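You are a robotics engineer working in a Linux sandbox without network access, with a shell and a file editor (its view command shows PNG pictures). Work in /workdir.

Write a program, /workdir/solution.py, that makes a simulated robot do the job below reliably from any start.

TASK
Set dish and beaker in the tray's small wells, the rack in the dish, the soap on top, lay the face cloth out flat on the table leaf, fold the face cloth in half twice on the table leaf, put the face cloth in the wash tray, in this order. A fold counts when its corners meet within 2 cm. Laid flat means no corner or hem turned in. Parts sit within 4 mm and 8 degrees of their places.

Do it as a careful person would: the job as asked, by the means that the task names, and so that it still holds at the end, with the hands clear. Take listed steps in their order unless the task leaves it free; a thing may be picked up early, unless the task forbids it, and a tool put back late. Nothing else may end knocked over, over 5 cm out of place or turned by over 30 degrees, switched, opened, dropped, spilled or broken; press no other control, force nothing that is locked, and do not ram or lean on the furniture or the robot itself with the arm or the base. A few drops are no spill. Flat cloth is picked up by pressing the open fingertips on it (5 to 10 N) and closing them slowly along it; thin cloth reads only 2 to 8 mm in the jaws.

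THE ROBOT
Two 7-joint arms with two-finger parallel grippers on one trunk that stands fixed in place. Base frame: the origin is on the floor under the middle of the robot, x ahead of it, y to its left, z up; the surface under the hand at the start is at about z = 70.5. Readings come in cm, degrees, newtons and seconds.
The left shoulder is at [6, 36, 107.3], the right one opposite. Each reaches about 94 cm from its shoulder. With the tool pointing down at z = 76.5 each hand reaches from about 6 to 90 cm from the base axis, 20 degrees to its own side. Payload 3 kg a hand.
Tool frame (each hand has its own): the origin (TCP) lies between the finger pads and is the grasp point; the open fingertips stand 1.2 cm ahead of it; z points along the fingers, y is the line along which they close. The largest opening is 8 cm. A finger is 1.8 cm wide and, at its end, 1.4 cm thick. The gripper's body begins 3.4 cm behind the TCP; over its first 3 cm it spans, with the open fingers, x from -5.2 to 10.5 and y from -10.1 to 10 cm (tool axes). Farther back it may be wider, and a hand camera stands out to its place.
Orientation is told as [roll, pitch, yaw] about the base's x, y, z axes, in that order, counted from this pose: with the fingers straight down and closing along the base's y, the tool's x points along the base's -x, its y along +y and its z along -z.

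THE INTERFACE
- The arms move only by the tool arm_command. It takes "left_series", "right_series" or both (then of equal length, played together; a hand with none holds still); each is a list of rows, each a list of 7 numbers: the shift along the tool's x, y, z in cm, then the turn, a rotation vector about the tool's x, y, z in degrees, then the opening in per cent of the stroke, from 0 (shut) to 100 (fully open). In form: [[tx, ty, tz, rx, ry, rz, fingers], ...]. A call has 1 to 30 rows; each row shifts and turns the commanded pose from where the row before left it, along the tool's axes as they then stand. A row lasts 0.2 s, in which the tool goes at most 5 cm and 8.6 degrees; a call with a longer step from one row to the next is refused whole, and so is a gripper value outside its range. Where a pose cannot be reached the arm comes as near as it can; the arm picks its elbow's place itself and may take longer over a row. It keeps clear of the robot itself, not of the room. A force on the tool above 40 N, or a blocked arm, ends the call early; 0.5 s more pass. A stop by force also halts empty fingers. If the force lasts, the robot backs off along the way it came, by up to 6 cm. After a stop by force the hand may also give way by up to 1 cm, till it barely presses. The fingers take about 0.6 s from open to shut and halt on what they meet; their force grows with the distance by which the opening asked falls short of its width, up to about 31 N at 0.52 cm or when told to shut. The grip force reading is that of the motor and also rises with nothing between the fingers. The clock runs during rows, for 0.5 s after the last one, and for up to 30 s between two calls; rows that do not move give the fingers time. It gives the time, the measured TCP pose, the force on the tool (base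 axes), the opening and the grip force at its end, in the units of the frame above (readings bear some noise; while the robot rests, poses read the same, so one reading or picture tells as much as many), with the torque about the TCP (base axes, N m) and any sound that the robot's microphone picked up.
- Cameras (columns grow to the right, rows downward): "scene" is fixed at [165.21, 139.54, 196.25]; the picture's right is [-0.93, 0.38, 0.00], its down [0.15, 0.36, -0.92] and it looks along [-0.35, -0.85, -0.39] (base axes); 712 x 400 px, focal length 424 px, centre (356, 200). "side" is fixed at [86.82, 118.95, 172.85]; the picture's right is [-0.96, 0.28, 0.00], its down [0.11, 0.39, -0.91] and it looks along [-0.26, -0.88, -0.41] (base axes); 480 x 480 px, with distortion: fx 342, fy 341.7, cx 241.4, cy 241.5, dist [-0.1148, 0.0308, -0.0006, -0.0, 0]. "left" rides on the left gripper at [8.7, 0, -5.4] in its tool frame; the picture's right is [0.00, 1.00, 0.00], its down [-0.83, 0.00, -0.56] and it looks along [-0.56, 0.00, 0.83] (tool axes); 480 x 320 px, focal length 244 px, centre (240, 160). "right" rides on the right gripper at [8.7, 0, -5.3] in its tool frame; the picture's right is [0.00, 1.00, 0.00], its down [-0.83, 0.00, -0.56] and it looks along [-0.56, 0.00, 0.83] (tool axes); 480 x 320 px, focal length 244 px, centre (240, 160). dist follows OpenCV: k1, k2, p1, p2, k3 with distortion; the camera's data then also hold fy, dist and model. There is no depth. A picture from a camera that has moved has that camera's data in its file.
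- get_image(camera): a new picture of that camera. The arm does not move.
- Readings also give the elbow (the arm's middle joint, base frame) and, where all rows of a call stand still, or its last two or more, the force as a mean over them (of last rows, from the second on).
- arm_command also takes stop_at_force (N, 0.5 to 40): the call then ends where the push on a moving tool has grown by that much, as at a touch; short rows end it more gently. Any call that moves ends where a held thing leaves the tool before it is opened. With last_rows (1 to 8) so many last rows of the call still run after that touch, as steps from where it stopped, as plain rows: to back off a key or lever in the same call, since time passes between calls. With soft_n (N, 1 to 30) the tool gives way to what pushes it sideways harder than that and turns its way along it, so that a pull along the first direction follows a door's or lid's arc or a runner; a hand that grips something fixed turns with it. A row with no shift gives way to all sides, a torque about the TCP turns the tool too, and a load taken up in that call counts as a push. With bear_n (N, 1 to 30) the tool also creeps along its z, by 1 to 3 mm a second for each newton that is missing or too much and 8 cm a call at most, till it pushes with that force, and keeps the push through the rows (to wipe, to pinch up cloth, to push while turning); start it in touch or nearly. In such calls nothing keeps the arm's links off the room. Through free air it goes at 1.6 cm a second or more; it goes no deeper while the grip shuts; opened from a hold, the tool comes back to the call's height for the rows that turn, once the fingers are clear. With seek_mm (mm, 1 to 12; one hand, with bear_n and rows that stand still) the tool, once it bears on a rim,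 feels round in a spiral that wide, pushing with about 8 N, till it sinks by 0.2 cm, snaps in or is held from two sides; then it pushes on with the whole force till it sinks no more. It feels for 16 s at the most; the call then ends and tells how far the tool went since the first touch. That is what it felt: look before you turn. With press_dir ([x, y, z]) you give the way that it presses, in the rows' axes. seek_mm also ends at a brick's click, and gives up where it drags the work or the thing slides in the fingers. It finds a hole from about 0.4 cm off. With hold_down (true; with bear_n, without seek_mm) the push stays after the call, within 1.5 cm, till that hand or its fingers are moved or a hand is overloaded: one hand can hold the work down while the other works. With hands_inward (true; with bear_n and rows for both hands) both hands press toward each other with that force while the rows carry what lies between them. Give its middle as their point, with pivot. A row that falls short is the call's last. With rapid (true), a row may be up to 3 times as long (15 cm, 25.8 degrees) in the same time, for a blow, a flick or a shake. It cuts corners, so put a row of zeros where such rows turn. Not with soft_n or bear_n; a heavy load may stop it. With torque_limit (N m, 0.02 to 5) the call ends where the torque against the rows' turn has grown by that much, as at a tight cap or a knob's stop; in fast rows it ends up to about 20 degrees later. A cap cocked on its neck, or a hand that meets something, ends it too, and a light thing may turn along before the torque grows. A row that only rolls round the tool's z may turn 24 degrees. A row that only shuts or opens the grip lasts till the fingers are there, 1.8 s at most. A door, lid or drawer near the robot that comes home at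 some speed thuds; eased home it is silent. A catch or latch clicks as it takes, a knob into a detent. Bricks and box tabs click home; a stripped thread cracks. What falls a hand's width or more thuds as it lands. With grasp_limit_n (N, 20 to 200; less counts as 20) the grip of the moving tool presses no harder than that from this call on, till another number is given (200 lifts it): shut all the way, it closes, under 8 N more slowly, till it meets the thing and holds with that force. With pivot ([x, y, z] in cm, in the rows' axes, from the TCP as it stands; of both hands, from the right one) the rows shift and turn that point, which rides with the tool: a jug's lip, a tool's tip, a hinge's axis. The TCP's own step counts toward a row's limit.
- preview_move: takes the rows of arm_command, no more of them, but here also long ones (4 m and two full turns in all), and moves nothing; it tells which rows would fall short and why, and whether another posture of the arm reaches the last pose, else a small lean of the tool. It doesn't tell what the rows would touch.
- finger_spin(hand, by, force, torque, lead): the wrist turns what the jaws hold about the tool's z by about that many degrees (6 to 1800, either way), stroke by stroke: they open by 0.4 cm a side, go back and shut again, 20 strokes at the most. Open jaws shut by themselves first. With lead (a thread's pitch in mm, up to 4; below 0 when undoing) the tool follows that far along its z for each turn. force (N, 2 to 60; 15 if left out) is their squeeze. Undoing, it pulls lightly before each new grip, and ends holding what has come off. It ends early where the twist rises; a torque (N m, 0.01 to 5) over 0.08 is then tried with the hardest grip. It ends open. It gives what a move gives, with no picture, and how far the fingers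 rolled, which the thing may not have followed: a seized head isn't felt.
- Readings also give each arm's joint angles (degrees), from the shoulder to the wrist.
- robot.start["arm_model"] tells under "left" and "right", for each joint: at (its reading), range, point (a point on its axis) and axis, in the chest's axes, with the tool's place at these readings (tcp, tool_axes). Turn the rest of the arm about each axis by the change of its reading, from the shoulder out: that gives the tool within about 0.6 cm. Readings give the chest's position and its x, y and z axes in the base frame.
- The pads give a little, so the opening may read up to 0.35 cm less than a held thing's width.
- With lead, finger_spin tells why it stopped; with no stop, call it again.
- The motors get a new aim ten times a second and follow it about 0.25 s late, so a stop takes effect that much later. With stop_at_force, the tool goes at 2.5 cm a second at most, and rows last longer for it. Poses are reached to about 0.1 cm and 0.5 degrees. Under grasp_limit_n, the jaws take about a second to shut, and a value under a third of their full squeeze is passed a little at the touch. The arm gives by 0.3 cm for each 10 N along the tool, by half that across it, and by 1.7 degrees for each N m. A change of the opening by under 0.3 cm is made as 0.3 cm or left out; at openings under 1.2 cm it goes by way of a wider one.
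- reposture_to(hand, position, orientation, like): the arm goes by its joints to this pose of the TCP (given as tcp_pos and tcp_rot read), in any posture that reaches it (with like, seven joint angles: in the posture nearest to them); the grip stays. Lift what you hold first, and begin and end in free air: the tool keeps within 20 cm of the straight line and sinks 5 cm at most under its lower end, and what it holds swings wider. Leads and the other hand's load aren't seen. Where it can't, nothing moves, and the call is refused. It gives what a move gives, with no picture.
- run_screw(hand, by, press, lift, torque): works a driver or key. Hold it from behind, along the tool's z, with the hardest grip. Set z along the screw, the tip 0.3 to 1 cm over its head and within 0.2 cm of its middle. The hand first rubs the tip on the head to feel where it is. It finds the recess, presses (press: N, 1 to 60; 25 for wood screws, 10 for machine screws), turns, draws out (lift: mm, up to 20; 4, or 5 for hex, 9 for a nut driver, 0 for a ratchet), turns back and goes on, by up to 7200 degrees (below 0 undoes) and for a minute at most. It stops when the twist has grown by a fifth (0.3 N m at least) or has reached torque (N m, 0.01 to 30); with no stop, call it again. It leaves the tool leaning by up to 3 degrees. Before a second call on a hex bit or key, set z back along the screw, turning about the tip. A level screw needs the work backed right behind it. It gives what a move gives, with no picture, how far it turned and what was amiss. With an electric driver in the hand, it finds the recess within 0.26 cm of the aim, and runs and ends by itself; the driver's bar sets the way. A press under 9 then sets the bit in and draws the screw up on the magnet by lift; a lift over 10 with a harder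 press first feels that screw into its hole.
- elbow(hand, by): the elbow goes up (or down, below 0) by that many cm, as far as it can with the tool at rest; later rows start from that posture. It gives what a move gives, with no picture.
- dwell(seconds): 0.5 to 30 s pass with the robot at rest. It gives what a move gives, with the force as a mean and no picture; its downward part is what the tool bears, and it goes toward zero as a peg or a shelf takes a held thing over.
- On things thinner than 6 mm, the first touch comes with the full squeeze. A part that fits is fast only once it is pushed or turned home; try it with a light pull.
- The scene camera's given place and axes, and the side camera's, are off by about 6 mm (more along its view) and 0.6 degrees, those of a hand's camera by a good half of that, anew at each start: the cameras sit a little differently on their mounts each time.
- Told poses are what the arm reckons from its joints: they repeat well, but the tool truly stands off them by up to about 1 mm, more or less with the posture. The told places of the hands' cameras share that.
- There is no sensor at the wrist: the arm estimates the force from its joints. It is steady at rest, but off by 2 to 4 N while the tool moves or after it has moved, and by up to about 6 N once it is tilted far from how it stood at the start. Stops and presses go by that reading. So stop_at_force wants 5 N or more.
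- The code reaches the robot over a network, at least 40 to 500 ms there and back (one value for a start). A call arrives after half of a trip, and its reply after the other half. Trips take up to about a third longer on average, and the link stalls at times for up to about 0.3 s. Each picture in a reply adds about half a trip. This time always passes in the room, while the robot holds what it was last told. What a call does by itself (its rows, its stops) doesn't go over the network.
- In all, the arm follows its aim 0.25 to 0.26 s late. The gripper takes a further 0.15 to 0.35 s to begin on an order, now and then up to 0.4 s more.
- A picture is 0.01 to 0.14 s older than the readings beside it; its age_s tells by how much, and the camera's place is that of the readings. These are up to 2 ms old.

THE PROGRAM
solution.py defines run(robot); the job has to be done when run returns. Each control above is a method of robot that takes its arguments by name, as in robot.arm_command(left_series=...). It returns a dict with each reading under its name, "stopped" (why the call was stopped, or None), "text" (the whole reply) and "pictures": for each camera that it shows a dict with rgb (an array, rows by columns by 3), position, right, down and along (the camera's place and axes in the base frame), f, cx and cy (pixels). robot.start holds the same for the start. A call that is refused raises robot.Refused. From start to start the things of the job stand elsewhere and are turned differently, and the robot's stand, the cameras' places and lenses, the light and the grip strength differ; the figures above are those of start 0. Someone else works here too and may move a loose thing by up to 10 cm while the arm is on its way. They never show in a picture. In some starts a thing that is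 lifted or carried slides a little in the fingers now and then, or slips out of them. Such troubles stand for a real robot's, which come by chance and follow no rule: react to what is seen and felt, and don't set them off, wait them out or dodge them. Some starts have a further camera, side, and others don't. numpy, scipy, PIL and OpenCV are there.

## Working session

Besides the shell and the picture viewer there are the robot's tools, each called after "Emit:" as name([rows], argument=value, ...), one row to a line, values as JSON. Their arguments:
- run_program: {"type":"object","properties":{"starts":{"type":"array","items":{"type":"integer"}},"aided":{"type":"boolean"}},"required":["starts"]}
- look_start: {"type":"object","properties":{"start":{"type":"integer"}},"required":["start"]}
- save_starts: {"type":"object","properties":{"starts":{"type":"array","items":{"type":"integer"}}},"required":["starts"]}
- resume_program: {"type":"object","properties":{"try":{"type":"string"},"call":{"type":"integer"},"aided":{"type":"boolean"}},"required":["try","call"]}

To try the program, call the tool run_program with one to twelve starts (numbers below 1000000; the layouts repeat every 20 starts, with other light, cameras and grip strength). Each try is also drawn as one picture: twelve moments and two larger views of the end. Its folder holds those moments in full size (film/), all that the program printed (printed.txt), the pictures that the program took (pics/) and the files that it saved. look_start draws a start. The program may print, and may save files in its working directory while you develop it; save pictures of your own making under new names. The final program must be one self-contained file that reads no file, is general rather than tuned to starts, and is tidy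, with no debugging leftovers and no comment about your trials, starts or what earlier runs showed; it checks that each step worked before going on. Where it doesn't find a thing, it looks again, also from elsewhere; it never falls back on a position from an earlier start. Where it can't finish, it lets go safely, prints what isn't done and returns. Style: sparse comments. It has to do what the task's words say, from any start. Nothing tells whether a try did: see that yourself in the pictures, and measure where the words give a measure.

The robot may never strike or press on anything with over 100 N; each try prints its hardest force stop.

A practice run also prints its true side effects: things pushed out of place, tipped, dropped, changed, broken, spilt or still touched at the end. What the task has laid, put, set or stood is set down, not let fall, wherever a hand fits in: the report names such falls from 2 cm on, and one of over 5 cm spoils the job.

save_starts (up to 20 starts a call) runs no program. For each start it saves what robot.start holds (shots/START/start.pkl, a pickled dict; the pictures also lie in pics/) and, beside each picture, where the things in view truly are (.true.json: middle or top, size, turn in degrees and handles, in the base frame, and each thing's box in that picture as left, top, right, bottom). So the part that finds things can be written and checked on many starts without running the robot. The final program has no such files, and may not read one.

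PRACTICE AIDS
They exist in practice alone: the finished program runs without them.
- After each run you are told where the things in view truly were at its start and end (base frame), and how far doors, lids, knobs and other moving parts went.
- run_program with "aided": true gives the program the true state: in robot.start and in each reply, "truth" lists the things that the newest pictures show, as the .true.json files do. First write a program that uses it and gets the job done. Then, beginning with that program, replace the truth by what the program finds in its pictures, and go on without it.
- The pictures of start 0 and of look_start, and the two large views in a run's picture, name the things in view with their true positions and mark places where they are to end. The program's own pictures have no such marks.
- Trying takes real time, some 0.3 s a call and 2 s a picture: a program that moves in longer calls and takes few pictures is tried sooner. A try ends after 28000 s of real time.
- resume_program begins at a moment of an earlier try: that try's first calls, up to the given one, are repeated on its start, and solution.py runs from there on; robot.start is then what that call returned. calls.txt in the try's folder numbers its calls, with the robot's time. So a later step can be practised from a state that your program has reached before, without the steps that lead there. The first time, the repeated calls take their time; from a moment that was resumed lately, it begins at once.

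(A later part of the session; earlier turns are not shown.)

```bash
cd /workdir; cat > /tmp/g.py <<'E'
import glob,re,ast,numpy as np
T=lambda l:np.array(ast.literal_eval(l.split('TRUE')[1].strip())[0])
r=lambda a:str(np.round(a,1).tolist()).replace(' ','')
for f in sorted(glob.glob('runs/0[45]*/log.txt')):
    L=[l for l in open(f) if l.startswith('## overview') or l.startswith('#V') or l.startswith('## take_side')]
    h=None; gaps=[]
    for l in L:
        if l.startswith('#V'): gaps.append(l.split()[3]); continue
        if l.startswith('## take_side'): continue
        if 'stage 1' in l:
            c=T(l)
            if h is not None:
                k=np.argsort(-h[:,1])[:2]; k=k[np.argsort(h[k,2])]
                print(f[5:-8],gaps,'bottom',r((c-h)[k[0]]),'top',r((c-h)[k[1]]),'top-bottom before',r((h[k[1]]-h[k[0]])[:2]),'after',r((c[k[1]]-c[k[0]])[:2]))
            h=c; gaps=[]
        else: h=None; gaps=[]
E
python3 /tmp/g.py; python3 ep.py 039 045 046 047 052 059 | awk '{print $1,$2,$3,$(NF-10),$(NF-9),$(NF-8),$(NF-7),$(NF-4),$(NF-3),$(NF-2),$(NF)}' | head -60
```

```text
047_start61 [] bottom [0.2,-0.2,0.0] top [0.3,-0.2,0.0] top-bottom before [-0.7,-0.6] after [-0.6,-0.6]
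047_start62 [] bottom [0.1,-0.3,0.0] top [0.4,-0.1,-0.2] top-bottom before [-0.7,-0.5] after [-0.4,-0.3]
047_start76 [] bottom [0.4,-0.4,0.0] top [0.2,-0.2,-0.2] top-bottom before [-0.8,-0.9] after [-1.0,-0.7]
052_start112 [] bottom [0.1,-0.1,0.0] top [0.3,0.0,-0.1] top-bottom before [-0.6,-0.6] after [-0.4,-0.5]
052_start112 [] bottom [0.3,-0.1,0.0] top [0.3,0.1,0.1] top-bottom before [-0.4,-0.5] after [-0.4,-0.3]
052_start117 [] bottom [0.2,-0.2,0.0] top [0.2,0.0,0.0] top-bottom before [-0.4,-0.6] after [-0.4,-0.4]
052_start119 [] bottom [0.4,-0.4,0.0] top [0.3,-0.2,0.0] top-bottom before [0.1,-1.3] after [0.0,-1.1]
058_start237 [] bottom [0.1,0.0,0.0] top [0.2,0.0,0.0] top-bottom before [-0.7,-0.6] after [-0.6,-0.6]
059_start212 ['0.7', '0.9', '0.85', '0.75'] bottom [0.2,-0.1,0.0] top [0.2,0.2,-0.1] top-bottom before [-0.2,-1.3] after [-0.2,-1.0]
059_start214 ['0.47', '0.88', '0.91', '1.04'] bottom [0.2,0.1,0.0] top [0.6,0.5,-0.3] top-bottom before [-0.8,-1.1] after [-0.4,-0.7]
059_start216 ['0.78', '0.78', '0.8', '0.89'] bottom [0.4,0.1,0.0] top [0.3,0.8,-0.5] top-bottom before [-0.8,-0.7] after [-0.9,0.0]
059_start222 ['0.75', '0.77', '0.9', '0.78'] bottom [0.2,-0.4,0.0] top [0.5,-0.2,-0.3] top-bottom before [-1.1,-1.1] after [-0.8,-0.9]
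059_start226 ['0.62', '0.9', '1.01', '0.9'] bottom [0.4,0.1,0.0] top [0.7,0.2,-0.1] top-bottom before [-1.0,-0.8] after [-0.7,-0.7]
059_start227 ['0.81', '0.81', '0.81', '0.78'] bottom [0.3,0.3,0.0] top [0.7,0.4,-0.1] top-bottom before [-0.8,-0.8] after [-0.4,-0.7]
059_start227 [] bottom [0.0,0.0,0.0] top [0.0,0.1,0.0] top-bottom before [-0.4,-0.7] after [-0.4,-0.6]
059_start229 ['0.74', '0.85', '0.81', '0.79'] bottom [0.2,0.4,0.0] top [0.4,0.5,-0.2] top-bottom before [-0.7,-0.7] after [-0.5,-0.6]
059_start229 [] bottom [0.0,-0.1,0.0] top [0.1,0.0,0.1] top-bottom before [-0.5,-0.6] after [-0.4,-0.5]
059_start230 ['0.81', '1.01', '0.92', '0.97'] bottom [0.5,0.2,0.0] top [0.4,0.4,-0.1] top-bottom before [-0.2,-1.1] after [-0.3,-0.9]
059_start237 ['0.81', '0.92', '0.9', '1.01'] bottom [-0.2,0.2,0.0] top [0.4,0.7,0.1] top-bottom before [-0.8,-1.0] after [-0.2,-0.5]
059_start238 ['0.6', '0.85', '0.82', '0.75'] bottom [0.4,0.2,0.0] top [0.6,0.2,-0.2] top-bottom before [-1.0,-0.9] after [-0.8,-0.9]
0.41 047_62 F 2.7 top 2.2 cr D29.7 ruck 0.0 1
0.49 039_31 F 2.6 top 1.7 cr D29.4 ruck 0.0 1
0.5 039_44 F 2.7 top 1.6 cr D29.5 ruck 0.0 1
0.54 039_31 F 2.6 top 1.7 cr D29.6 ruck 0.0 1
0.57 039_36 F 2.5 top 1.0 cr D30.2 ruck 0.0 1
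0.61 047_76 F 2.9 top 2.0 cr D30.1 ruck 0.0 1
0.62 039_31 F 2.6 top 1.4 cr D30.1 ruck 0.0 1
0.65 039_31 T 2.8 top 2.0 cr D24.4 ruck 27.9 None
0.68 039_35 T 2.3 top 1.4 cr D23.3 ruck 20.5 None
0.72 046_59 T 2.9 top 2.5 cr D16.9 ruck 21.3 None
0.72 052_112 F 2.9 top 2.3 cr D29.9 ruck 0.0 1
0.73 052_112 F 3.2 top 2.7 cr D29.9 ruck 0.0 1
0.74 039_36 T 2.4 top 1.4 cr D24.8 ruck 32.5 None
0.74 039_36 T 2.8 top 1.1 cr D24.6 ruck 38.4 None
0.74 039_44 T 2.6 top 1.4 cr D3.0 ruck 26.6 None
0.74 052_138 F 2.6 top 1.9 cr D29.8 ruck 0.0 None
0.75 052_119 F 2.9 top 1.6 cr D30.1 ruck 0.0 1
0.76 039_36 T 2.3 top 1.1 cr D24.2 ruck 34.4 None
0.76 039_37 T 2.5 top 1.4 cr D1.3 ruck 0.1 2
0.77 039_38 T 2.5 top 1.5 cr D24.2 ruck 26.5 None
0.77 045_40 T 1.8 top 1.9 cr D18.8 ruck 19.1 None
0.77 047_61 F 2.2 top 1.6 cr D30.0 ruck 0.0 1
0.78 039_35 T 2.4 top 1.9 cr D1.6 ruck 0.5 2
0.78 052_117 F 2.7 top 2.1 cr D29.8 ruck 0.0 1
0.79 047_62 T 2.9 top 2.6 cr D1.7 ruck 2.5 2
0.79 047_72 T 2.7 top 2.0 cr D1.4 ruck 2.4 2
0.8 045_41 T 2.5 top 1.5 cr D1.4 ruck 0.1 2
0.8 045_43 T 2.4 top 1.9 cr D2.1 ruck 2.0 2
0.81 039_26 T 2.4 top 1.9 cr D1.3 ruck 0.0 2
0.81 039_31 T 2.6 top 2.1 cr D1.5 ruck 0.9 2
0.81 039_31 T 2.5 top 1.7 cr D0.9 ruck 0.0 2
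0.81 039_31 T 2.8 top 1.6 cr D24.3 ruck 29.2 None
0.81 045_47 T 2.6 top 2.2 cr D1.5 ruck 0.2 2
0.81 046_58 T 2.7 top 2.1 cr D1.3 ruck 0.0 2
0.81 046_63 T 2.4 top 1.6 cr D2.0 ruck 1.3 2
0.81 047_71 T 2.7 top 2.0 cr D1.2 ruck 0.0 2
0.81 052_118 T 2.7 top 1.6 cr D1.0 ruck 0.0 2
0.81 052_121 T 2.6 top 1.9 cr D1.3 ruck 1.0 2
0.82 045_50 T 2.5 top 2.2 cr D1.8 ruck 0.0 2
0.82 046_55 T 2.7 top 2.0 cr D1.4 ruck 0.2 2
0.82 047_75 T 2.6 top 2.2 cr D1.8 ruck 1.6 2
0.82 052_138 T 2.6 top 1.5 cr D1.1 ruck 0.0 2
0.83 039_27 T 2.4 top 1.3 cr D23.9 ruck 27.0 None
0.83 039_36 T 2.5 top 1.6 cr D2.1 ruck 27.0 None
0.83 045_42 T 2.7 top 2.3 cr D1.4 ruck 0.6 2
0.83 046_65 T 2.5 top 2.2 cr D1.4 ruck 0.6 2
0.83 047_74 T 2.8 top 1.9 cr D0.9 ruck 0.4 2
0.83 052_114 T 3.0 top 1.7 cr D1.4 ruck 0.0 2
0.84 039_34 T 2.6 top 2.4 cr D1.7 ruck 0.7 2
0.84 039_34 T 2.6 top 2.2 cr D2.0 ruck 0.0 2
0.84 039_35 T 2.7 top 2.2 cr D4.3 ruck 15.5 None
0.84 045_46 T 2.7 top 2.1 cr D1.4 ruck 0.8 2
0.84 046_54 T 2.8 top 1.8 cr D1.6 ruck 0.2 2
0.84 047_61 T 2.9 top 2.3 cr D1.6 ruck 2.2 2
0.84 047_69 T 3.1 top 1.7 cr D1.1 ruck 0.0 2
0.84 052_113 T 2.6 top 1.9 cr D1.8 ruck 0.7 2
0.84 052_133 T 2.6 top 1.8 cr D1.3 ruck 0.3 2
0.85 039_26 T 2.6 top 2.3 cr D3.8 ruck 26.0 None
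0.85 047_76 T 3.4 top 2.7 cr D8.8 ruck 20.2 None
0.85 052_112 T 3.0 top 2.0 cr D0.9 ruck 0.0 2
```

```bash
cd /workdir; cat > /tmp/g.py <<'E'
import glob,re,ast,numpy as np
T=lambda l:np.array(ast.literal_eval(l.split('TRUE')[1].strip())[0])
Q=lambda l:np.array(ast.literal_eval(re.search(r'area \d+ (\[\[.*?\]\])',l).group(1)))
rows=[]
for f in sorted(glob.glob('runs/04[5-9]*/log.txt')+glob.glob('runs/05*/log.txt')):
    L=[l for l in open(f) if l.startswith('## overview') or l.startswith('#V') or l.startswith('## take_side')]
    h=None; gap=None; n=0
    for l in L:
        if l.startswith('#V'): n+=1; continue
        if l.startswith('## take_side'):
            m=re.search(r'take_side (\w+) ([\d.]+)',l); gap=(m[1],float(m[2])); continue
        c=T(l)
        if h is not None and gap:
            k=np.argsort(-h[:,1]); L_=k[:2][np.argsort(h[k[:2],2])]; R_=k[2:][np.argsort(h[k[2:],2])]
            offL=(h[L_[1]]-h[L_[0]])[:2]; offR=(h[R_[1]]-h[R_[0]])[:2]
            D=np.linalg.norm(c[:,None,:2]-c[:,:2],axis=2).max()
            rows.append((offL[1],f[5:-8].replace('start',''),'L x%.1f R x%.1f y%.1f'%(offL[0],*offR),'n%d'%n,gap,'D%.1f'%D,'diff %.1f'%(c[L_[0],1]-c[L_[1],1]) if D<10 else ''))
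            n+=1
        h=c if 'stage 1' in l else None; gap=None
        if h is None: n=0
for r in sorted(rows): print('%.1f'%r[0],*r[1:])
E
python3 /tmp/g.py
```

```text
-1.4 047_69 L x-0.8 R x0.3 y-0.9 n0 ('True', 0.84) D1.1 diff 0.7
-1.3 052_114 L x-0.2 R x0.8 y-0.7 n0 ('True', 0.83) D1.4 diff 0.8
-1.3 052_119 L x0.1 R x0.8 y-0.6 n0 ('False', 3.43) D30.1 
-1.3 059_212 L x-0.2 R x1.0 y-0.7 n4 ('False', 4.15) D30.2 
-1.1 059_214 L x-0.8 R x0.4 y-0.8 n4 ('False', 4.19) D30.4 
-1.1 059_222 L x-1.1 R x0.3 y-0.9 n4 ('False', 4.16) D30.2 
-1.1 052_118 L x-0.9 R x0.3 y-0.9 n0 ('True', 0.81) D1.0 diff 0.8
-1.1 052_138 L x-0.8 R x0.2 y-0.4 n0 ('True', 0.82) D1.1 diff 1.1
-1.1 052_119 L x0.0 R x0.7 y-0.6 n1 ('True', 0.88) D1.6 diff 0.6
-1.1 059_230 L x-0.2 R x0.8 y-0.7 n4 ('False', 4.16) D30.4 
-1.0 045_41 L x-0.8 R x0.3 y-1.0 n0 ('True', 0.8) D1.4 diff 1.1
-1.0 045_45 L x-0.3 R x1.6 y-1.4 n0 ('True', 0.86) D2.0 diff 1.1
-1.0 046_54 L x-0.3 R x1.2 y-0.6 n0 ('True', 0.84) D1.6 diff 1.2
-1.0 047_70 L x-0.1 R x0.8 y-0.7 n0 ('True', 0.92) D1.3 diff 1.2
-1.0 047_80 L x-0.3 R x0.7 y-0.6 n0 ('True', 0.9) D1.2 diff 1.0
-1.0 052_112 L x-0.5 R x0.4 y-0.8 n0 ('True', 0.85) D0.9 diff 0.4
-1.0 052_116 L x-0.8 R x0.4 y-0.7 n0 ('True', 0.87) D0.9 diff 0.7
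-1.0 059_212 L x-0.2 R x1.0 y-0.8 n5 ('True', 0.88) D1.4 diff 1.2
-1.0 059_237 L x-0.8 R x0.5 y-0.6 n4 ('False', 4.16) D29.9 
-0.9 059_222 L x-0.8 R x0.3 y-0.8 n5 ('True', 0.88) D1.0 diff 0.8
-0.9 059_238 L x-0.8 R x0.2 y-0.8 n5 ('True', 0.85) D1.1 diff 0.7
-0.9 047_76 L x-0.8 R x0.5 y-0.7 n0 ('False', 3.38) D30.1 
-0.9 052_115 L x-0.7 R x0.2 y-0.6 n0 ('True', 0.89) D1.1 diff 1.0
-0.9 052_124 L x-0.8 R x0.6 y-0.5 n0 ('True', 0.86) D1.2 diff 1.2
-0.9 059_230 L x-0.3 R x0.8 y-0.8 n5 ('True', 0.95) D1.9 diff 0.9
-0.9 059_238 L x-1.0 R x0.2 y-0.8 n4 ('False', 4.2) D30.4 
-0.9 047_74 L x-0.8 R x0.3 y-0.7 n0 ('True', 0.83) D0.9 diff 0.9
-0.8 046_63 L x0.1 R x1.1 y-0.2 n0 ('True', 0.81) D2.0 diff 1.6
-0.8 047_66 L x-0.7 R x0.4 y-0.5 n0 ('True', 0.86) D1.2 diff 1.2
-0.8 059_227 L x-0.8 R x0.1 y-0.7 n4 ('False', 4.17) D30.2 
-0.8 052_133 L x-0.3 R x0.5 y-0.3 n0 ('True', 0.84) D1.3 diff 1.3
-0.8 047_67 L x-0.8 R x0.2 y-0.5 n0 ('True', 0.9) D1.1 diff 1.0
-0.8 059_226 L x-1.0 R x0.2 y-0.6 n4 ('False', 4.17) D30.2 
-0.7 047_72 L x-0.6 R x0.1 y-0.6 n0 ('True', 0.79) D1.4 diff 1.4
-0.7 046_64 L x-0.6 R x0.5 y-0.4 n0 ('True', 0.9) D1.3 diff 1.2
-0.7 046_73 L x0.5 R x0.8 y-0.2 n0 ('True', 0.87) D1.6 diff 1.2
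-0.7 047_76 L x-1.0 R x0.5 y-0.7 n1 ('True', 0.85) D8.8 diff 2.2
-0.7 052_113 L x-1.4 R x0.4 y-0.4 n0 ('True', 0.84) D1.8 diff 1.7
-0.7 052_138 L x-0.5 R x0.0 y-0.3 n0 ('False', 3.43) D29.8 
-0.7 059_216 L x-0.8 R x0.5 y-0.5 n4 ('False', 4.26) D29.7 
-0.7 059_229 L x-0.7 R x0.1 y-0.6 n4 ('False', 4.23) D30.1 
-0.7 046_55 L x-0.6 R x0.3 y-0.3 n0 ('True', 0.82) D1.4 diff 1.2
-0.7 047_71 L x-0.5 R x0.0 y-0.5 n0 ('True', 0.81) D1.2 diff 1.2
-0.7 052_121 L x-0.8 R x0.5 y-0.5 n0 ('True', 0.81) D1.3 diff 1.3
-0.7 059_214 L x-0.4 R x0.4 y-0.8 n5 ('True', 1.04) D1.3 diff 1.2
-0.7 059_226 L x-0.7 R x0.2 y-0.6 n5 ('True', 1.01) D1.1 diff 1.0
-0.7 059_227 L x-0.4 R x0.1 y-0.7 n5 ('False', 4.2) D30.2 
-0.6 045_46 L x-0.5 R x-0.1 y-0.3 n0 ('True', 0.84) D1.4 diff 1.4
-0.6 046_57 L x-0.8 R x0.1 y-0.2 n0 ('True', 0.87) D1.5 diff 1.5
-0.6 052_117 L x-0.4 R x-0.1 y-0.4 n0 ('False', 3.37) D29.8 
-0.6 058_237 L x-0.6 R x0.2 y-0.7 n1 ('True', 0.81) D12.3 
-0.6 058_237 L x-0.7 R x0.2 y-0.7 n0 ('False', 4.19) D30.0 
-0.6 059_229 L x-0.5 R x0.1 y-0.5 n5 ('False', 4.23) D30.0 
-0.6 046_58 L x-0.5 R x0.0 y-0.4 n0 ('True', 0.81) D1.3 diff 1.3
-0.6 047_61 L x-0.6 R x-0.2 y-0.7 n1 ('True', 0.84) D1.6 diff 1.6
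-0.6 047_61 L x-0.7 R x-0.2 y-0.6 n0 ('False', 3.39) D30.0 
-0.6 059_227 L x-0.4 R x0.1 y-0.7 n6 ('True', 0.81) D6.7 diff 1.3
-0.6 045_52 L x-0.5 R x0.0 y-0.5 n0 ('True', 0.86) D1.4 diff 1.3
-0.6 052_112 L x-0.6 R x0.1 y-0.4 n0 ('False', 3.36) D29.9 
-0.6 052_117 L x-0.2 R x0.0 y-0.2 n0 ('True', 0.85) D1.8 diff 1.8
-0.5 045_43 L x0.0 R x0.9 y-0.9 n0 ('True', 0.8) D2.1 diff 1.9
-0.5 045_48 L x0.1 R x0.7 y-1.0 n0 ('True', 0.91) D3.2 diff 1.9
-0.5 045_49 L x-0.4 R x-0.1 y-0.4 n0 ('True', 0.9) D1.3 diff 1.3
-0.5 047_62 L x-0.7 R x0.3 y-0.3 n0 ('False', 3.38) D29.7 
-0.5 052_112 L x-0.4 R x0.1 y-0.5 n1 ('False', 3.74) D29.9 
-0.5 059_229 L x-0.4 R x0.1 y-0.5 n6 ('True', 0.86) D1.5 diff 1.5
-0.5 059_237 L x-0.2 R x0.5 y-0.5 n5 ('True', 0.86) D1.7 diff 1.6
-0.4 052_117 L x-0.4 R x-0.1 y-0.4 n1 ('True', 0.85) D1.7 diff 1.7
-0.4 045_47 L x-0.3 R x-0.2 y-0.2 n0 ('True', 0.81) D1.5 diff 1.5
-0.4 046_59 L x-0.5 R x0.1 y-0.3 n0 ('True', 0.72) D16.9 
-0.4 047_75 L x-0.6 R x0.2 y-0.5 n0 ('True', 0.82) D1.8 diff 1.5
-0.4 059_218 L x-0.4 R x0.1 y-0.3 n4 ('False', 4.2) D29.8 
-0.4 045_50 L x-0.4 R x0.4 y-0.1 n0 ('True', 0.82) D1.8 diff 1.1
-0.4 045_42 L x-0.5 R x-0.1 y-0.3 n0 ('True', 0.83) D1.4 diff 1.4
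-0.3 047_62 L x-0.4 R x0.4 y-0.3 n1 ('True', 0.79) D1.7 diff 1.7
-0.3 046_65 L x-0.4 R x0.3 y0.0 n0 ('True', 0.83) D1.4 diff 1.4
-0.3 052_112 L x-0.4 R x0.1 y-0.5 n2 ('True', 0.85) D1.9 diff 1.8
0.0 059_216 L x-0.9 R x0.5 y-0.3 n5 ('True', 0.87) D2.1 diff 1.8
0.1 045_40 L x0.2 R x0.6 y-0.6 n0 ('True', 0.77) D18.8 
```

Emit:
run_program(starts=[320,329,337,339,301,304,308,311,312,315,316,318])

```text
start 320: the program ran to its end; ended at 528 s after 300 calls; force stops 0; side effects: none; picture: runs/061_start320/film.png
truly, at the start (base frame, cm): soap dish middle [74.4, 4.2, 71.7], turned -24.0 degrees; soap rack middle [69.2, -13.2, 71.3], turned 6.0 degrees; bar of soap middle [65.1, 5.9, 71.6], turned -90.0 degrees; beaker middle [71.6, 15.9, 74.5], turned -96.0 degrees; face cloth middle [51.2, 6.8, 72.8], its own corners [[47.7, 18.6, 70.8], [44.6, 8.2, 70.8], [53.2, -7.0, 70.8], [50.4, 17.5, 72.0]], 26% lying open; table leaf top [60.5, -14.5, 70.5], turned -90.0 degrees; wash tray top [55.5, 31.5, 71.1], turned -90.0 degrees; wash tray middle [59.5, 31.5, 71.5], turned -90.0 degrees
truly, at the end (base frame, cm): soap dish middle [69.9, 35.6, 72.3], turned -90.0 degrees; soap rack middle [70.0, 35.6, 73.1], turned -90.0 degrees; bar of soap middle [70.0, 35.6, 75.0], turned -90.0 degrees; beaker middle [69.9, 25.8, 75.1], turned -98.0 degrees; face cloth middle [55.6, 31.7, 72.4], its own corners [[49.1, 24.2, 72.7], [48.3, 25.2, 73.5], [48.0, 24.6, 71.4], [49.2, 24.4, 72.1]], 25% lying open; table leaf top [60.5, -14.5, 70.5], turned -90.0 degrees; wash tray top [55.5, 31.5, 71.1], turned -90.0 degrees; wash tray middle [59.5, 31.5, 71.5], turned -90.0 degrees

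start 329: the program ran to its end; ended at 572 s after 306 calls; force stops 0; side effects: none; picture: runs/061_start329/film.png
truly, at the start (base frame, cm): soap dish middle [74.5, 3.1, 71.7], turned -87.0 degrees; soap rack middle [71.1, -10.2, 71.3], turned -92.0 degrees; bar of soap middle [64.7, -27.7, 71.6], turned 164.0 degrees; beaker middle [65.5, -0.6, 74.5], turned -108.0 degrees; face cloth middle [52.0, -9.5, 72.3], its own corners [[46.8, 2.7, 70.8], [44.0, -9.1, 70.9], [53.6, -23.3, 70.8], [56.1, 2.4, 70.9]], 36% lying open; table leaf top [60.5, -24.5, 70.5], turned -90.0 degrees; wash tray top [55.5, 21.5, 71.1], turned -90.0 degrees; wash tray middle [59.5, 21.5, 71.5], turned -90.0 degrees; cotton wipe middle [89.0, -28.3, 70.7], its own corners [[84.9, -33.3, 70.6], [91.4, -33.9, 70.8], [93.1, -23.2, 70.6], [86.5, -22.6, 70.7]], 100% lying open
truly, at the end (base frame, cm): soap dish middle [69.9, 25.5, 72.3], turned -90.0 degrees; soap rack middle [69.9, 25.4, 73.1], turned 90.0 degrees; bar of soap middle [69.9, 25.4, 75.0], turned -90.0 degrees; beaker middle [69.9, 15.8, 75.1], turned -102.0 degrees; face cloth middle [55.2, 21.6, 72.4], its own corners [[48.0, 14.3, 73.3], [48.1, 14.5, 72.1], [48.1, 14.7, 71.4], [48.1, 15.4, 73.5]], 25% lying open; table leaf top [60.5, -24.5, 70.5], turned -90.0 degrees; wash tray top [55.5, 21.5, 71.1], turned -90.0 degrees

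start 337: the program ran to its end; ended at 717 s after 393 calls; force stops 0; side effects: none; picture: runs/061_start337/film.png
truly, at the start (base frame, cm): soap dish middle [63.6, 13.9, 71.7], turned -79.0 degrees; soap rack middle [55.4, -6.8, 71.3], turned -66.0 degrees; bar of soap middle [55.0, 10.8, 71.6], turned -87.0 degrees; beaker middle [53.4, 19.1, 74.5], turned -94.0 degrees; face cloth middle [39.9, 5.1, 72.4], its own corners [[37.0, 15.7, 70.8], [32.0, 6.1, 70.8], [43.0, -9.4, 70.8], [41.7, 15.4, 73.7]], 35% lying open; table leaf top [50.5, -9.5, 70.5], turned -90.0 degrees; wash tray top [45.5, 36.5, 71.1], turned -90.0 degrees; cotton wipe middle [79.0, -13.3, 70.7], its own corners [[74.9, -18.3, 70.6], [81.4, -18.9, 70.8], [83.1, -8.2, 70.6], [76.5, -7.6, 70.7]], 100% lying open; wash tray middle [49.5, 36.5, 71.5], turned -90.0 degrees; cotton wipe middle [82.6, -25.3, 72.6], its own corners [[83.1, -29.5, 72.4], [86.3, -23.8, 72.4], [86.4, -23.5, 72.6], [83.2, -29.3, 72.7]], 57% lying open; cotton wipe middle [82.2, -25.1, 72.1], its own corners [[81.7, -20.9, 72.1], [78.5, -26.6, 72.0], [78.5, -26.9, 72.2], [81.6, -21.1, 72.4]], 57% lying open; cotton wipe middle [82.5, -25.4, 71.5], its own corners [[83.1, -29.6, 71.4], [86.3, -23.8, 71.3], [86.3, -23.6, 71.6], [83.2, -29.4, 71.6]], 57% lying open; cotton wipe middle [82.2, -25.2, 71.0], its own corners [[81.7, -21.0, 70.9], [78.5, -26.8, 70.8], [78.4, -27.0, 71.1], [81.6, -21.2, 71.1]], 57% lying open; small drawer middle [84.2, -26.2, 71.9], turned -119.0 degrees; cotton wipe middle [81.9, -34.8, 73.1], its own corners [[81.9, -39.0, 72.9], [85.7, -33.7, 72.9], [85.9, -33.5, 73.2], [82.1, -38.8, 73.2]], 57% lying open; cotton wipe middle [81.6, -34.6, 72.6], its own corners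 [[81.6, -30.4, 72.6], [77.8, -35.7, 72.4], [77.6, -36.0, 72.7], [81.5, -30.6, 72.9]], 58% lying open
truly, at the end (base frame, cm): soap dish middle [59.9, 40.6, 72.3], turned -90.0 degrees; soap rack middle [59.9, 40.6, 73.1], turned -90.0 degrees; bar of soap middle [60.0, 40.8, 75.0], turned -90.0 degrees; beaker middle [60.0, 30.7, 75.1], turned 18.0 degrees; face cloth middle [45.4, 36.8, 72.4], its own corners [[38.0, 29.4, 73.0], [38.0, 29.5, 72.2], [37.9, 30.1, 71.6], [39.1, 30.3, 73.4]], 25% lying open; table leaf top [50.5, -9.5, 70.5], turned -90.0 degrees; wash tray top [45.5, 36.5, 71.1], turned -90.0 degrees; wash tray middle [49.5, 36.5, 71.5], turned -90.0 degrees

start 339: the program ran to its end; ended at 442 s after 225 calls; force stops 0; side effects: none; picture: runs/061_start339/film.png
truly, at the start (base frame, cm): soap dish middle [79.4, 11.3, 71.7], turned -81.0 degrees; soap rack middle [71.9, -17.8, 71.3], turned -87.0 degrees; bar of soap middle [70.2, 4.5, 71.6], turned -90.0 degrees; beaker middle [66.9, 15.1, 74.5], turned -103.0 degrees; face cloth middle [58.2, -1.0, 72.4], its own corners [[51.2, 11.3, 70.8], [49.9, -1.4, 70.8], [64.6, -15.4, 70.8], [58.2, 7.5, 71.9]], 37% lying open; table leaf top [65.5, -14.5, 70.5], turned -90.0 degrees; wash tray top [60.5, 31.5, 71.1], turned -90.0 degrees; wash tray middle [64.5, 31.5, 71.5], turned -90.0 degrees; cotton wipe middle [94.0, -18.3, 70.7], its own corners [[89.9, -23.3, 70.6], [96.4, -23.9, 70.8], [98.1, -13.2, 70.6], [91.5, -12.6, 70.7]], 100% lying open
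truly, at the end (base frame, cm): soap dish middle [74.9, 35.5, 72.3], turned -90.0 degrees; soap rack middle [74.9, 35.4, 73.1], turned 90.0 degrees; bar of soap middle [75.0, 35.6, 75.0], turned -90.0 degrees; beaker middle [74.8, 25.8, 75.1], turned -100.0 degrees; face cloth middle [60.3, 31.8, 72.4], its own corners [[53.2, 25.4, 73.9], [53.3, 25.0, 71.4], [53.2, 24.6, 72.0], [53.0, 24.4, 72.6]], 25% lying open; table leaf top [65.5, -14.5, 70.5], turned -90.0 degrees; wash tray top [60.5, 31.5, 71.1], turned -90.0 degrees; wash tray middle [64.5, 31.5, 71.5], turned -90.0 degrees

start 301: the program ran to its end; ended at 471 s after 251 calls; force stops 0; side effects: none; picture: runs/061_start301/film.png
truly, at the start (base frame, cm): soap dish middle [74.8, 7.8, 71.7], turned -85.0 degrees; soap rack middle [68.0, -8.8, 71.3], turned -35.0 degrees; bar of soap middle [65.7, 5.4, 71.6], turned -103.0 degrees; beaker middle [61.9, 15.4, 74.5], turned -91.0 degrees; face cloth middle [50.7, 6.1, 72.3], its own corners [[44.6, 18.2, 70.8], [43.3, 6.9, 70.9], [57.2, -8.0, 70.8], [52.3, 18.8, 72.1]], 39% lying open; table leaf top [60.5, -14.5, 70.5], turned -90.0 degrees; wash tray top [55.5, 31.5, 71.1], turned -90.0 degrees; wash tray middle [59.5, 31.5, 71.5], turned -90.0 degrees; cotton wipe middle [89.0, -18.3, 70.7], its own corners [[84.9, -23.3, 70.6], [91.4, -24.0, 70.8], [93.0, -13.3, 70.6], [86.5, -12.6, 70.7]], 100% lying open; cotton wipe middle [92.6, -30.3, 72.6], its own corners [[93.1, -34.6, 72.4], [96.3, -28.8, 72.4], [96.4, -28.5, 72.6], [93.2, -34.3, 72.7]], 57% lying open; cotton wipe middle [92.2, -30.1, 72.1], its own corners [[91.7, -25.9, 72.1], [88.5, -31.7, 72.0], [88.4, -31.9, 72.2], [91.6, -26.1, 72.4]], 57% lying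 open; cotton wipe middle [92.5, -30.4, 71.5], its own corners [[93.1, -34.6, 71.4], [96.2, -28.8, 71.3], [96.3, -28.6, 71.6], [93.2, -34.4, 71.6]], 57% lying open; cotton wipe middle [92.2, -30.2, 71.0], its own corners [[91.7, -26.0, 70.9], [88.5, -31.8, 70.8], [88.4, -32.0, 71.1], [91.6, -26.2, 71.1]], 57% lying open
truly, at the end (base frame, cm): soap dish middle [70.0, 35.5, 72.3], turned -90.0 degrees; soap rack middle [70.0, 35.5, 73.1], turned 90.0 degrees; bar of soap middle [70.1, 35.5, 75.0], turned -90.0 degrees; beaker middle [69.9, 25.7, 75.1], turned -87.0 degrees; face cloth middle [55.4, 31.6, 72.4], its own corners [[48.4, 25.4, 73.9], [48.5, 24.7, 71.4], [48.0, 24.6, 72.1], [48.4, 24.1, 72.6]], 25% lying open; table leaf top [60.5, -14.5, 70.5], turned -90.0 degrees; wash tray top [55.5, 31.5, 71.1], turned -90.0 degrees; wash tray middle [59.5, 31.5, 71.5], turned -90.0 degrees

start 304: the program ran to its end; ended at 426 s after 233 calls; force stops 0; side effects: none; picture: runs/061_start304/film.png
truly, at the start (base frame, cm): soap dish middle [69.0, -5.7, 71.7], turned -103.0 degrees; soap rack middle [66.1, -28.9, 71.3], turned 17.0 degrees; bar of soap middle [60.0, -15.1, 71.6], turned -104.0 degrees; beaker middle [56.9, 0.9, 74.5], turned -102.0 degrees; face cloth middle [45.9, -8.1, 72.9], its own corners [[41.3, 4.1, 70.8], [39.1, -6.8, 70.8], [49.2, -21.7, 70.8], [44.8, 1.6, 75.7]], 27% lying open; table leaf top [55.5, -29.5, 70.5], turned -90.0 degrees; wash tray top [50.5, 16.5, 71.1], turned -90.0 degrees; wash tray middle [54.5, 16.5, 71.5], turned -90.0 degrees; cotton wipe middle [84.0, -33.3, 70.7], its own corners [[79.9, -38.3, 70.6], [86.4, -38.9, 70.8], [88.1, -28.2, 70.6], [81.5, -27.6, 70.7]],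 100% lying open
truly, at the end (base frame, cm): soap dish middle [64.7, 20.7, 72.3], turned -90.0 degrees; soap rack middle [64.7, 20.7, 73.1], turned -90.0 degrees; bar of soap middle [64.7, 20.8, 75.0], turned -90.0 degrees; beaker middle [64.8, 10.9, 75.1], turned -102.0 degrees; face cloth middle [50.2, 17.5, 72.5], its own corners [[42.6, 11.1, 72.4], [42.4, 11.6, 73.6], [42.7, 10.5, 71.4], [43.6, 10.2, 72.0]], 25% lying open; table leaf top [55.5, -29.5, 70.5], turned -90.0 degrees; wash tray top [50.4, 16.6, 71.1], turned -90.0 degrees

start 308: the program ran to its end; ended at 854 s after 408 calls; force stops 0; side effects: none; picture: runs/061_start308/film.png
truly, at the start (base frame, cm): soap dish middle [72.7, -0.2, 71.7], turned -91.0 degrees; soap rack middle [71.3, -20.7, 71.3], turned 31.0 degrees; bar of soap middle [64.5, -8.9, 71.6], turned -95.0 degrees; beaker middle [64.8, 5.9, 74.5], turned -94.0 degrees; face cloth middle [49.4, -3.6, 72.9], its own corners [[46.4, 7.7, 70.8], [42.6, -2.7, 71.0], [52.3, -17.3, 70.8], [44.3, 3.3, 74.5]], 25% lying open; table leaf top [60.5, -24.5, 70.5], turned -90.0 degrees; wash tray top [55.5, 21.5, 71.1], turned -90.0 degrees; wash tray middle [59.5, 21.5, 71.5], turned -90.0 degrees
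truly, at the end (base frame, cm): soap dish middle [69.9, 25.5, 72.3], turned -90.0 degrees; soap rack middle [69.8, 25.5, 73.1], turned -90.0 degrees; bar of soap middle [70.0, 25.6, 75.0], turned -90.0 degrees; beaker middle [69.8, 15.7, 75.1], turned -83.0 degrees; face cloth middle [55.5, 21.6, 72.5], its own corners [[48.8, 14.1, 73.4], [48.5, 14.4, 72.1], [48.1, 14.5, 71.5], [48.5, 15.2, 73.7]], 25% lying open; table leaf top [60.5, -24.5, 70.5], turned -90.0 degrees; wash tray top [55.5, 21.5, 71.1], turned -90.0 degrees

start 311: the program ran to its end; ended at 364 s after 205 calls; force stops 0; side effects: none; picture: runs/061_start311/film.png
truly, at the start (base frame, cm): soap dish middle [64.5, -1.2, 71.7], turned -90.0 degrees; soap rack middle [60.9, -14.7, 71.3], turned 82.0 degrees; bar of soap middle [53.6, -23.8, 71.6], turned 100.0 degrees; beaker middle [57.1, -5.5, 74.5], turned 86.0 degrees; face cloth middle [42.6, -10.7, 72.4], its own corners [[39.5, -0.5, 70.8], [34.9, -10.4, 70.8], [44.5, -24.8, 70.8], [45.0, 0.6, 72.5]], 34% lying open; table leaf top [50.5, -29.5, 70.5], turned -90.0 degrees; wash tray top [45.5, 16.5, 71.1], turned -90.0 degrees; wash tray middle [49.5, 16.5, 71.5], turned -90.0 degrees; cotton wipe middle [79.0, -33.3, 70.7], its own corners [[74.9, -38.3, 70.6], [81.4, -38.9, 70.8], [83.1, -28.2, 70.6], [76.5, -27.6, 70.7]], 100% lying open; cotton wipe middle [82.6, -45.3, 72.6], its own corners [[83.1, -49.5, 72.4], [86.3, -43.8, 72.4], [86.4, -43.5, 72.6], [83.2, -49.3, 72.7]], 57% lying open; cotton wipe middle [82.2, -45.1, 72.1], its own corners [[81.7, -40.9, 72.1], [78.5, -46.6, 72.0], [78.5, -46.9, 72.2], [81.6, -41.1, 72.4]], 57% lying open; cotton wipe middle [82.5, -45.4, 71.5], its own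 corners [[83.1, -49.6, 71.4], [86.3, -43.8, 71.3], [86.3, -43.6, 71.6], [83.2, -49.4, 71.6]], 57% lying open; cotton wipe middle [82.2, -45.2, 71.0], its own corners [[81.7, -41.0, 70.9], [78.5, -46.8, 70.8], [78.4, -47.0, 71.1], [81.6, -41.2, 71.1]], 57% lying open; small drawer middle [84.2, -46.2, 71.9], turned -119.0 degrees; cotton wipe middle [81.9, -54.8, 73.1], its own corners [[81.9, -59.0, 72.9], [85.7, -53.7, 72.9], [85.9, -53.5, 73.2], [82.1, -58.8, 73.2]], 57% lying open; cotton wipe middle [87.4, -48.1, 73.2], its own corners [[88.0, -52.3, 73.4], [91.1, -46.5, 73.0], [91.2, -46.2, 73.3], [88.1, -52.1, 73.6]], 58% lying open
truly, at the end (base frame, cm): soap dish middle [59.9, 20.5, 72.3], turned -90.0 degrees; soap rack middle [59.9, 20.6, 73.1], turned 90.0 degrees; bar of soap middle [59.9, 20.6, 75.0], turned 90.0 degrees; beaker middle [59.9, 10.8, 75.1], turned 98.0 degrees; face cloth middle [45.1, 16.7, 72.4], its own corners [[38.4, 10.0, 73.9], [37.9, 10.0, 71.4], [38.0, 9.5, 72.0], [38.0, 9.1, 72.6]], 25% lying open; table leaf top [50.5, -29.5, 70.5], turned -90.0 degrees; wash tray top [45.5, 16.5, 71.1], turned -90.0 degrees

start 312: the program ran to its end; ended at 396 s after 224 calls; force stops 1, the hardest at 40 N; side effects: none; picture: runs/061_start312/film.png
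truly, at the start (base frame, cm): soap dish middle [69.7, 15.2, 71.7], turned 97.0 degrees; soap rack middle [54.2, -9.8, 71.3], turned 21.0 degrees; bar of soap middle [59.2, 11.3, 71.6], turned -90.0 degrees; beaker middle [58.2, 20.2, 74.5], turned -99.0 degrees; face cloth middle [47.0, 12.6, 72.5], its own corners [[42.6, 24.5, 70.8], [39.2, 12.7, 71.0], [49.7, -1.9, 70.8], [47.7, 22.9, 71.1]], 34% lying open; table leaf top [55.5, -9.5, 70.5], turned -90.0 degrees; wash tray top [50.5, 36.5, 71.1], turned -90.0 degrees; cotton wipe middle [84.0, -13.3, 70.7], its own corners [[79.9, -18.3, 70.6], [86.4, -19.0, 70.8], [88.0, -8.3, 70.6], [81.5, -7.6, 70.7]], 100% lying open; cotton wipe middle [87.6, -25.3, 72.6], its own corners [[88.1, -29.6, 72.4], [91.3, -23.8, 72.4], [91.4, -23.5, 72.6], [88.2, -29.3, 72.7]], 57% lying open; cotton wipe middle [87.2, -25.1, 72.1], its own corners [[86.7, -20.9, 72.1], [83.5, -26.7, 72.0], [83.4, -26.9, 72.2], [86.6, -21.1, 72.4]], 57% lying open; wash tray middle [54.5, 36.5, 71.5], turned -90.0 degrees; cotton wipe middle [87.5, -25.4, 71.5], its own corners [[88.1, -29.6, 71.4], [91.2, -23.8, 71.3], [91.3, -23.6, 71.6], [88.2, -29.4, 71.6]], 57% lying open; cotton wipe middle [87.2, -25.2, 71.0], its own corners [[86.7, -21.0, 70.9], [83.5, -26.8, 70.8], [83.4, -27.0, 71.1], [86.6, -21.2, 71.1]], 57% lying open; small drawer middle [89.2, -26.2, 71.9], turned -119.0 degrees; cotton wipe middle [92.4, -28.1, 73.2], its own corners [[93.0, -32.3, 73.4], [96.1, -26.5, 73.0], [96.2, -26.3, 73.3], [93.1, -32.1, 73.6]], 58% lying open; cotton wipe middle [86.9, -34.8, 73.1], its own corners [[86.9, -39.1, 72.9], [90.7, -33.7, 72.9], [90.9, -33.5, 73.2], [87.1, -38.9, 73.2]], 57% lying open
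truly, at the end (base frame, cm): soap dish middle [64.9, 40.5, 72.3], turned 90.0 degrees; soap rack middle [64.9, 40.6, 73.1], turned 90.0 degrees; bar of soap middle [64.9, 40.5, 75.0], turned -90.0 degrees; beaker middle [64.9, 30.8, 75.1], turned -103.0 degrees; face cloth middle [50.2, 36.7, 72.4], its own corners [[43.2, 30.4, 73.9], [42.9, 29.9, 71.4], [43.0, 29.6, 72.1], [42.7, 29.5, 72.7]], 25% lying open; table leaf top [55.5, -9.5, 70.5], turned -90.0 degrees; wash tray top [50.5, 36.5, 71.1], turned -90.0 degrees; wash tray middle [54.5, 36.5, 71.5], turned -90.0 degrees

start 315: the program ran to its end; ended at 361 s after 216 calls; force stops 0; side effects: none; picture: runs/061_start315/film.png
truly, at the start (base frame, cm): soap dish middle [58.6, -0.4, 71.7], turned -90.0 degrees; soap rack middle [51.9, -11.9, 71.3], turned -145.0 degrees; bar of soap middle [46.8, -29.6, 71.6], turned -32.0 degrees; beaker middle [49.5, 0.1, 74.5], turned -99.0 degrees; face cloth middle [38.1, -7.1, 72.3], its own corners [[34.3, 2.1, 70.8], [29.9, -9.1, 71.0], [42.4, -21.5, 70.8], [42.7, 5.2, 73.5]], 38% lying open; table leaf top [45.5, -29.5, 70.5], turned -90.0 degrees; wash tray top [40.5, 16.5, 71.1], turned -90.0 degrees; wash tray middle [44.5, 16.5, 71.5], turned -90.0 degrees; cotton wipe middle [74.0, -33.3, 70.7], its own corners [[69.9, -38.3, 70.6], [76.4, -39.0, 70.8], [78.0, -28.3, 70.6], [71.5, -27.6, 70.7]], 100% lying open; cotton wipe middle [77.6, -45.3, 72.6], its own corners [[78.0, -49.6, 72.4], [81.3, -43.8, 72.4], [81.4, -43.5, 72.6], [78.2, -49.3, 72.7]], 57% lying open; cotton wipe middle [77.2, -45.1, 72.1], its own corners [[76.7, -40.9, 72.1], [73.5, -46.7, 72.0], [73.4, -46.9, 72.2], [76.6, -41.1, 72.4]], 57% lying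 open; cotton wipe middle [77.5, -45.4, 71.5], its own corners [[78.1, -49.6, 71.4], [81.2, -43.8, 71.3], [81.3, -43.6, 71.6], [78.2, -49.4, 71.6]], 57% lying open; cotton wipe middle [77.2, -45.2, 71.0], its own corners [[76.7, -41.0, 70.9], [73.5, -46.8, 70.8], [73.4, -47.0, 71.1], [76.6, -41.2, 71.1]], 57% lying open; small drawer middle [79.2, -46.2, 71.9], turned -119.0 degrees; cotton wipe middle [76.9, -54.8, 73.1], its own corners [[76.9, -59.1, 72.9], [80.7, -53.7, 72.9], [80.9, -53.5, 73.2], [77.1, -58.9, 73.2]], 57% lying open; cotton wipe middle [82.4, -48.1, 73.2], its own corners [[83.0, -52.3, 73.4], [86.1, -46.5, 73.0], [86.2, -46.2, 73.3], [83.1, -52.1, 73.6]], 58% lying open
truly, at the end (base frame, cm): soap dish middle [54.9, 20.5, 72.3], turned -90.0 degrees; soap rack middle [54.9, 20.5, 73.1], turned -90.0 degrees; bar of soap middle [55.0, 20.7, 75.0], turned -91.0 degrees; beaker middle [55.0, 10.7, 75.1], turned -97.0 degrees; face cloth middle [40.6, 16.8, 72.4], its own corners [[33.7, 10.5, 74.0], [33.5, 9.8, 71.5], [33.7, 9.5, 72.1], [33.3, 9.4, 72.7]], 25% lying open; table leaf top [45.5, -29.5, 70.5], turned -90.0 degrees; wash tray top [40.5, 16.5, 71.1], turned -90.0 degrees; cotton wipe middle [72.0, -62.5, 73.1], its own corners [[71.8, -66.7, 72.9], [75.9, -61.5, 72.9], [76.0, -61.3, 73.4], [72.0, -66.5, 73.2]], 58% lying open; cotton wipe middle [71.7, -62.3, 72.6], its own corners [[71.8, -58.1, 72.5], [67.7, -63.2, 72.5], [67.6, -63.5, 72.8], [71.7, -58.3, 72.8]], 58% lying open; cotton wipe middle [72.0, -62.5, 72.0], its own corners [[71.8, -66.8, 71.8], [75.9, -61.6, 71.8], [76.0, -61.4, 72.1], [72.0, -66.5, 72.1]], 58% lying open; cotton wipe middle [71.6, -62.4, 71.5], its own corners [[71.7, -58.2, 71.4], [67.7, -63.4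, 71.3], [67.5, -63.6, 71.6], [71.5, -58.4, 71.7]], 58% lying open; cotton wipe middle [71.9, -62.6, 71.0], its own corners [[71.8, -66.8, 70.8], [75.8, -61.6, 70.8], [76.0, -61.4, 71.1], [71.9, -66.6, 71.1]], 58% lying open

start 316: the program ran to its end; ended at 729 s after 387 calls; force stops 0; side effects: face cloth on the floor; picture: runs/061_start316/film.png
truly, at the start (base frame, cm): soap dish middle [63.8, 8.6, 71.7], turned -84.0 degrees; soap rack middle [58.2, -10.7, 71.3], turned 25.0 degrees; bar of soap middle [55.5, 0.0, 71.6], turned -90.0 degrees; beaker middle [55.6, 10.5, 74.5], turned -99.0 degrees; face cloth middle [40.7, 2.2, 72.4], its own corners [[35.5, 14.7, 70.8], [32.6, 2.7, 71.0], [46.1, -7.8, 70.8], [38.6, 13.4, 73.6]], 37% lying open; table leaf top [50.5, -19.5, 70.5], turned -90.0 degrees; wash tray top [45.5, 26.5, 71.1], turned -90.0 degrees; cotton wipe middle [79.0, -23.3, 70.7], its own corners [[74.9, -28.3, 70.6], [81.4, -29.0, 70.8], [83.0, -18.3, 70.6], [76.5, -17.6, 70.7]], 100% lying open; wash tray middle [49.5, 26.5, 71.5], turned -90.0 degrees; cotton wipe middle [82.6, -35.3, 72.6], its own corners [[83.0, -39.6, 72.4], [86.3, -33.8, 72.4], [86.4, -33.5, 72.6], [83.2, -39.3, 72.7]], 57% lying open; cotton wipe middle [82.2, -35.1, 72.1], its own corners [[81.7, -30.9, 72.1], [78.5, -36.7, 72.0], [78.4, -36.9, 72.2], [81.6, -31.1, 72.4]], 57% lying open; cotton wipe middle [82.5, -35.4, 71.5], its own corners [[83.1, -39.6, 71.4], [86.2, -33.8, 71.3], [86.3, -33.6, 71.6], [83.2, -39.4, 71.6]], 57% lying open; cotton wipe middle [82.2, -35.2, 71.0], its own corners [[81.7, -31.0, 70.9], [78.5, -36.8, 70.8], [78.4, -37.0, 71.1], [81.6, -31.2, 71.1]], 57% lying open; small drawer middle [84.2, -36.2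, 71.9], turned -119.0 degrees; cotton wipe middle [87.4, -38.1, 73.2], its own corners [[88.0, -42.3, 73.4], [91.1, -36.5, 73.0], [91.2, -36.2, 73.3], [88.1, -42.1, 73.6]], 58% lying open; cotton wipe middle [81.9, -44.8, 73.1], its own corners [[81.9, -49.1, 72.9], [85.7, -43.7, 72.9], [85.9, -43.5, 73.2], [82.1, -48.9, 73.2]], 57% lying open
truly, at the end (base frame, cm): soap dish middle [60.0, 30.5, 72.3], turned -90.0 degrees; soap rack middle [60.0, 30.5, 73.1], turned 90.0 degrees; bar of soap middle [60.0, 30.6, 75.0], turned -90.0 degrees; beaker middle [59.9, 20.8, 75.1], turned -100.0 degrees; face cloth middle [78.8, -0.5, 1.3], its own corners [[72.4, -12.4, 0.4], [65.5, -0.6, 0.9], [71.4, 12.6, 0.5], [94.2, 4.4, 0.3]], 46% lying open; table leaf top [50.5, -19.5, 70.5], turned -90.0 degrees; wash tray top [45.5, 26.5, 71.1], turned -90.0 degrees; wash tray middle [49.5, 26.5, 71.5], turned -90.0 degrees
Stopped: the face cloth was not found. Not done: lay the face cloth flat, fold it once, fold it again, put it in the tray.

start 318: the program ran to its end; ended at 311 s after 179 calls; force stops 0; side effects: none; picture: runs/061_start318/film.png
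truly, at the start (base frame, cm): soap dish middle [71.0, 5.3, 71.7], turned 93.0 degrees; soap rack middle [66.1, -4.7, 71.3], turned -9.0 degrees; bar of soap middle [56.3, -18.1, 71.6], turned 59.0 degrees; beaker middle [60.2, 8.7, 74.5], turned -89.0 degrees; face cloth middle [46.1, 2.7, 72.4], its own corners [[40.5, 15.1, 70.8], [38.2, 3.2, 70.8], [48.8, -11.7, 70.8], [51.8, 14.0, 73.4]], 38% lying open; table leaf top [55.5, -19.5, 70.5], turned -90.0 degrees; wash tray top [50.5, 26.5, 71.1], turned -90.0 degrees; wash tray middle [54.5, 26.5, 71.5], turned -90.0 degrees; cotton wipe middle [84.0, -23.3, 70.7], its own corners [[79.9, -28.3, 70.6], [86.4, -28.9, 70.8], [88.1, -18.2, 70.6], [81.5, -17.6, 70.7]], 100% lying open; cotton wipe middle [87.6, -35.3, 72.6], its own corners [[88.1, -39.5, 72.4], [91.3, -33.8, 72.4], [91.4, -33.5, 72.6], [88.2, -39.3, 72.7]], 57% lying open; cotton wipe middle [87.2, -35.1, 72.1], its own corners [[86.7, -30.9, 72.1], [83.5, -36.6, 72.0], [83.5, -36.9, 72.2], [86.6, -31.1, 72.4]], 57% lying open; cotton wipe middle [87.5, -35.4, 71.5], its own corners [[88.1, -39.6, 71.4], [91.3, -33.8, 71.3], [91.3, -33.6, 71.6], [88.2, -39.4, 71.6]], 57% lying open; cotton wipe middle [87.2, -35.2, 71.0], its own corners [[86.7, -31.0, 70.9], [83.5, -36.8, 70.8], [83.4, -37.0, 71.1], [86.6, -31.2, 71.1]], 57% lying open
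truly, at the end (base frame, cm): soap dish middle [64.9, 30.5, 72.3], turned 89.0 degrees; soap rack middle [65.0, 30.4, 73.1], turned -90.0 degrees; bar of soap middle [65.0, 30.5, 75.0], turned 90.0 degrees; beaker middle [64.9, 20.8, 75.1], turned -97.0 degrees; face cloth middle [50.4, 27.3, 72.4], its own corners [[43.7, 20.7, 73.7], [43.4, 20.3, 71.5], [43.5, 20.1, 72.1], [43.6, 19.6, 72.7]], 26% lying open; table leaf top [55.5, -19.5, 70.5], turned -90.0 degrees; wash tray top [50.5, 26.5, 71.1], turned -90.0 degrees; wash tray middle [54.5, 26.5, 71.5], turned -90.0 degrees
```

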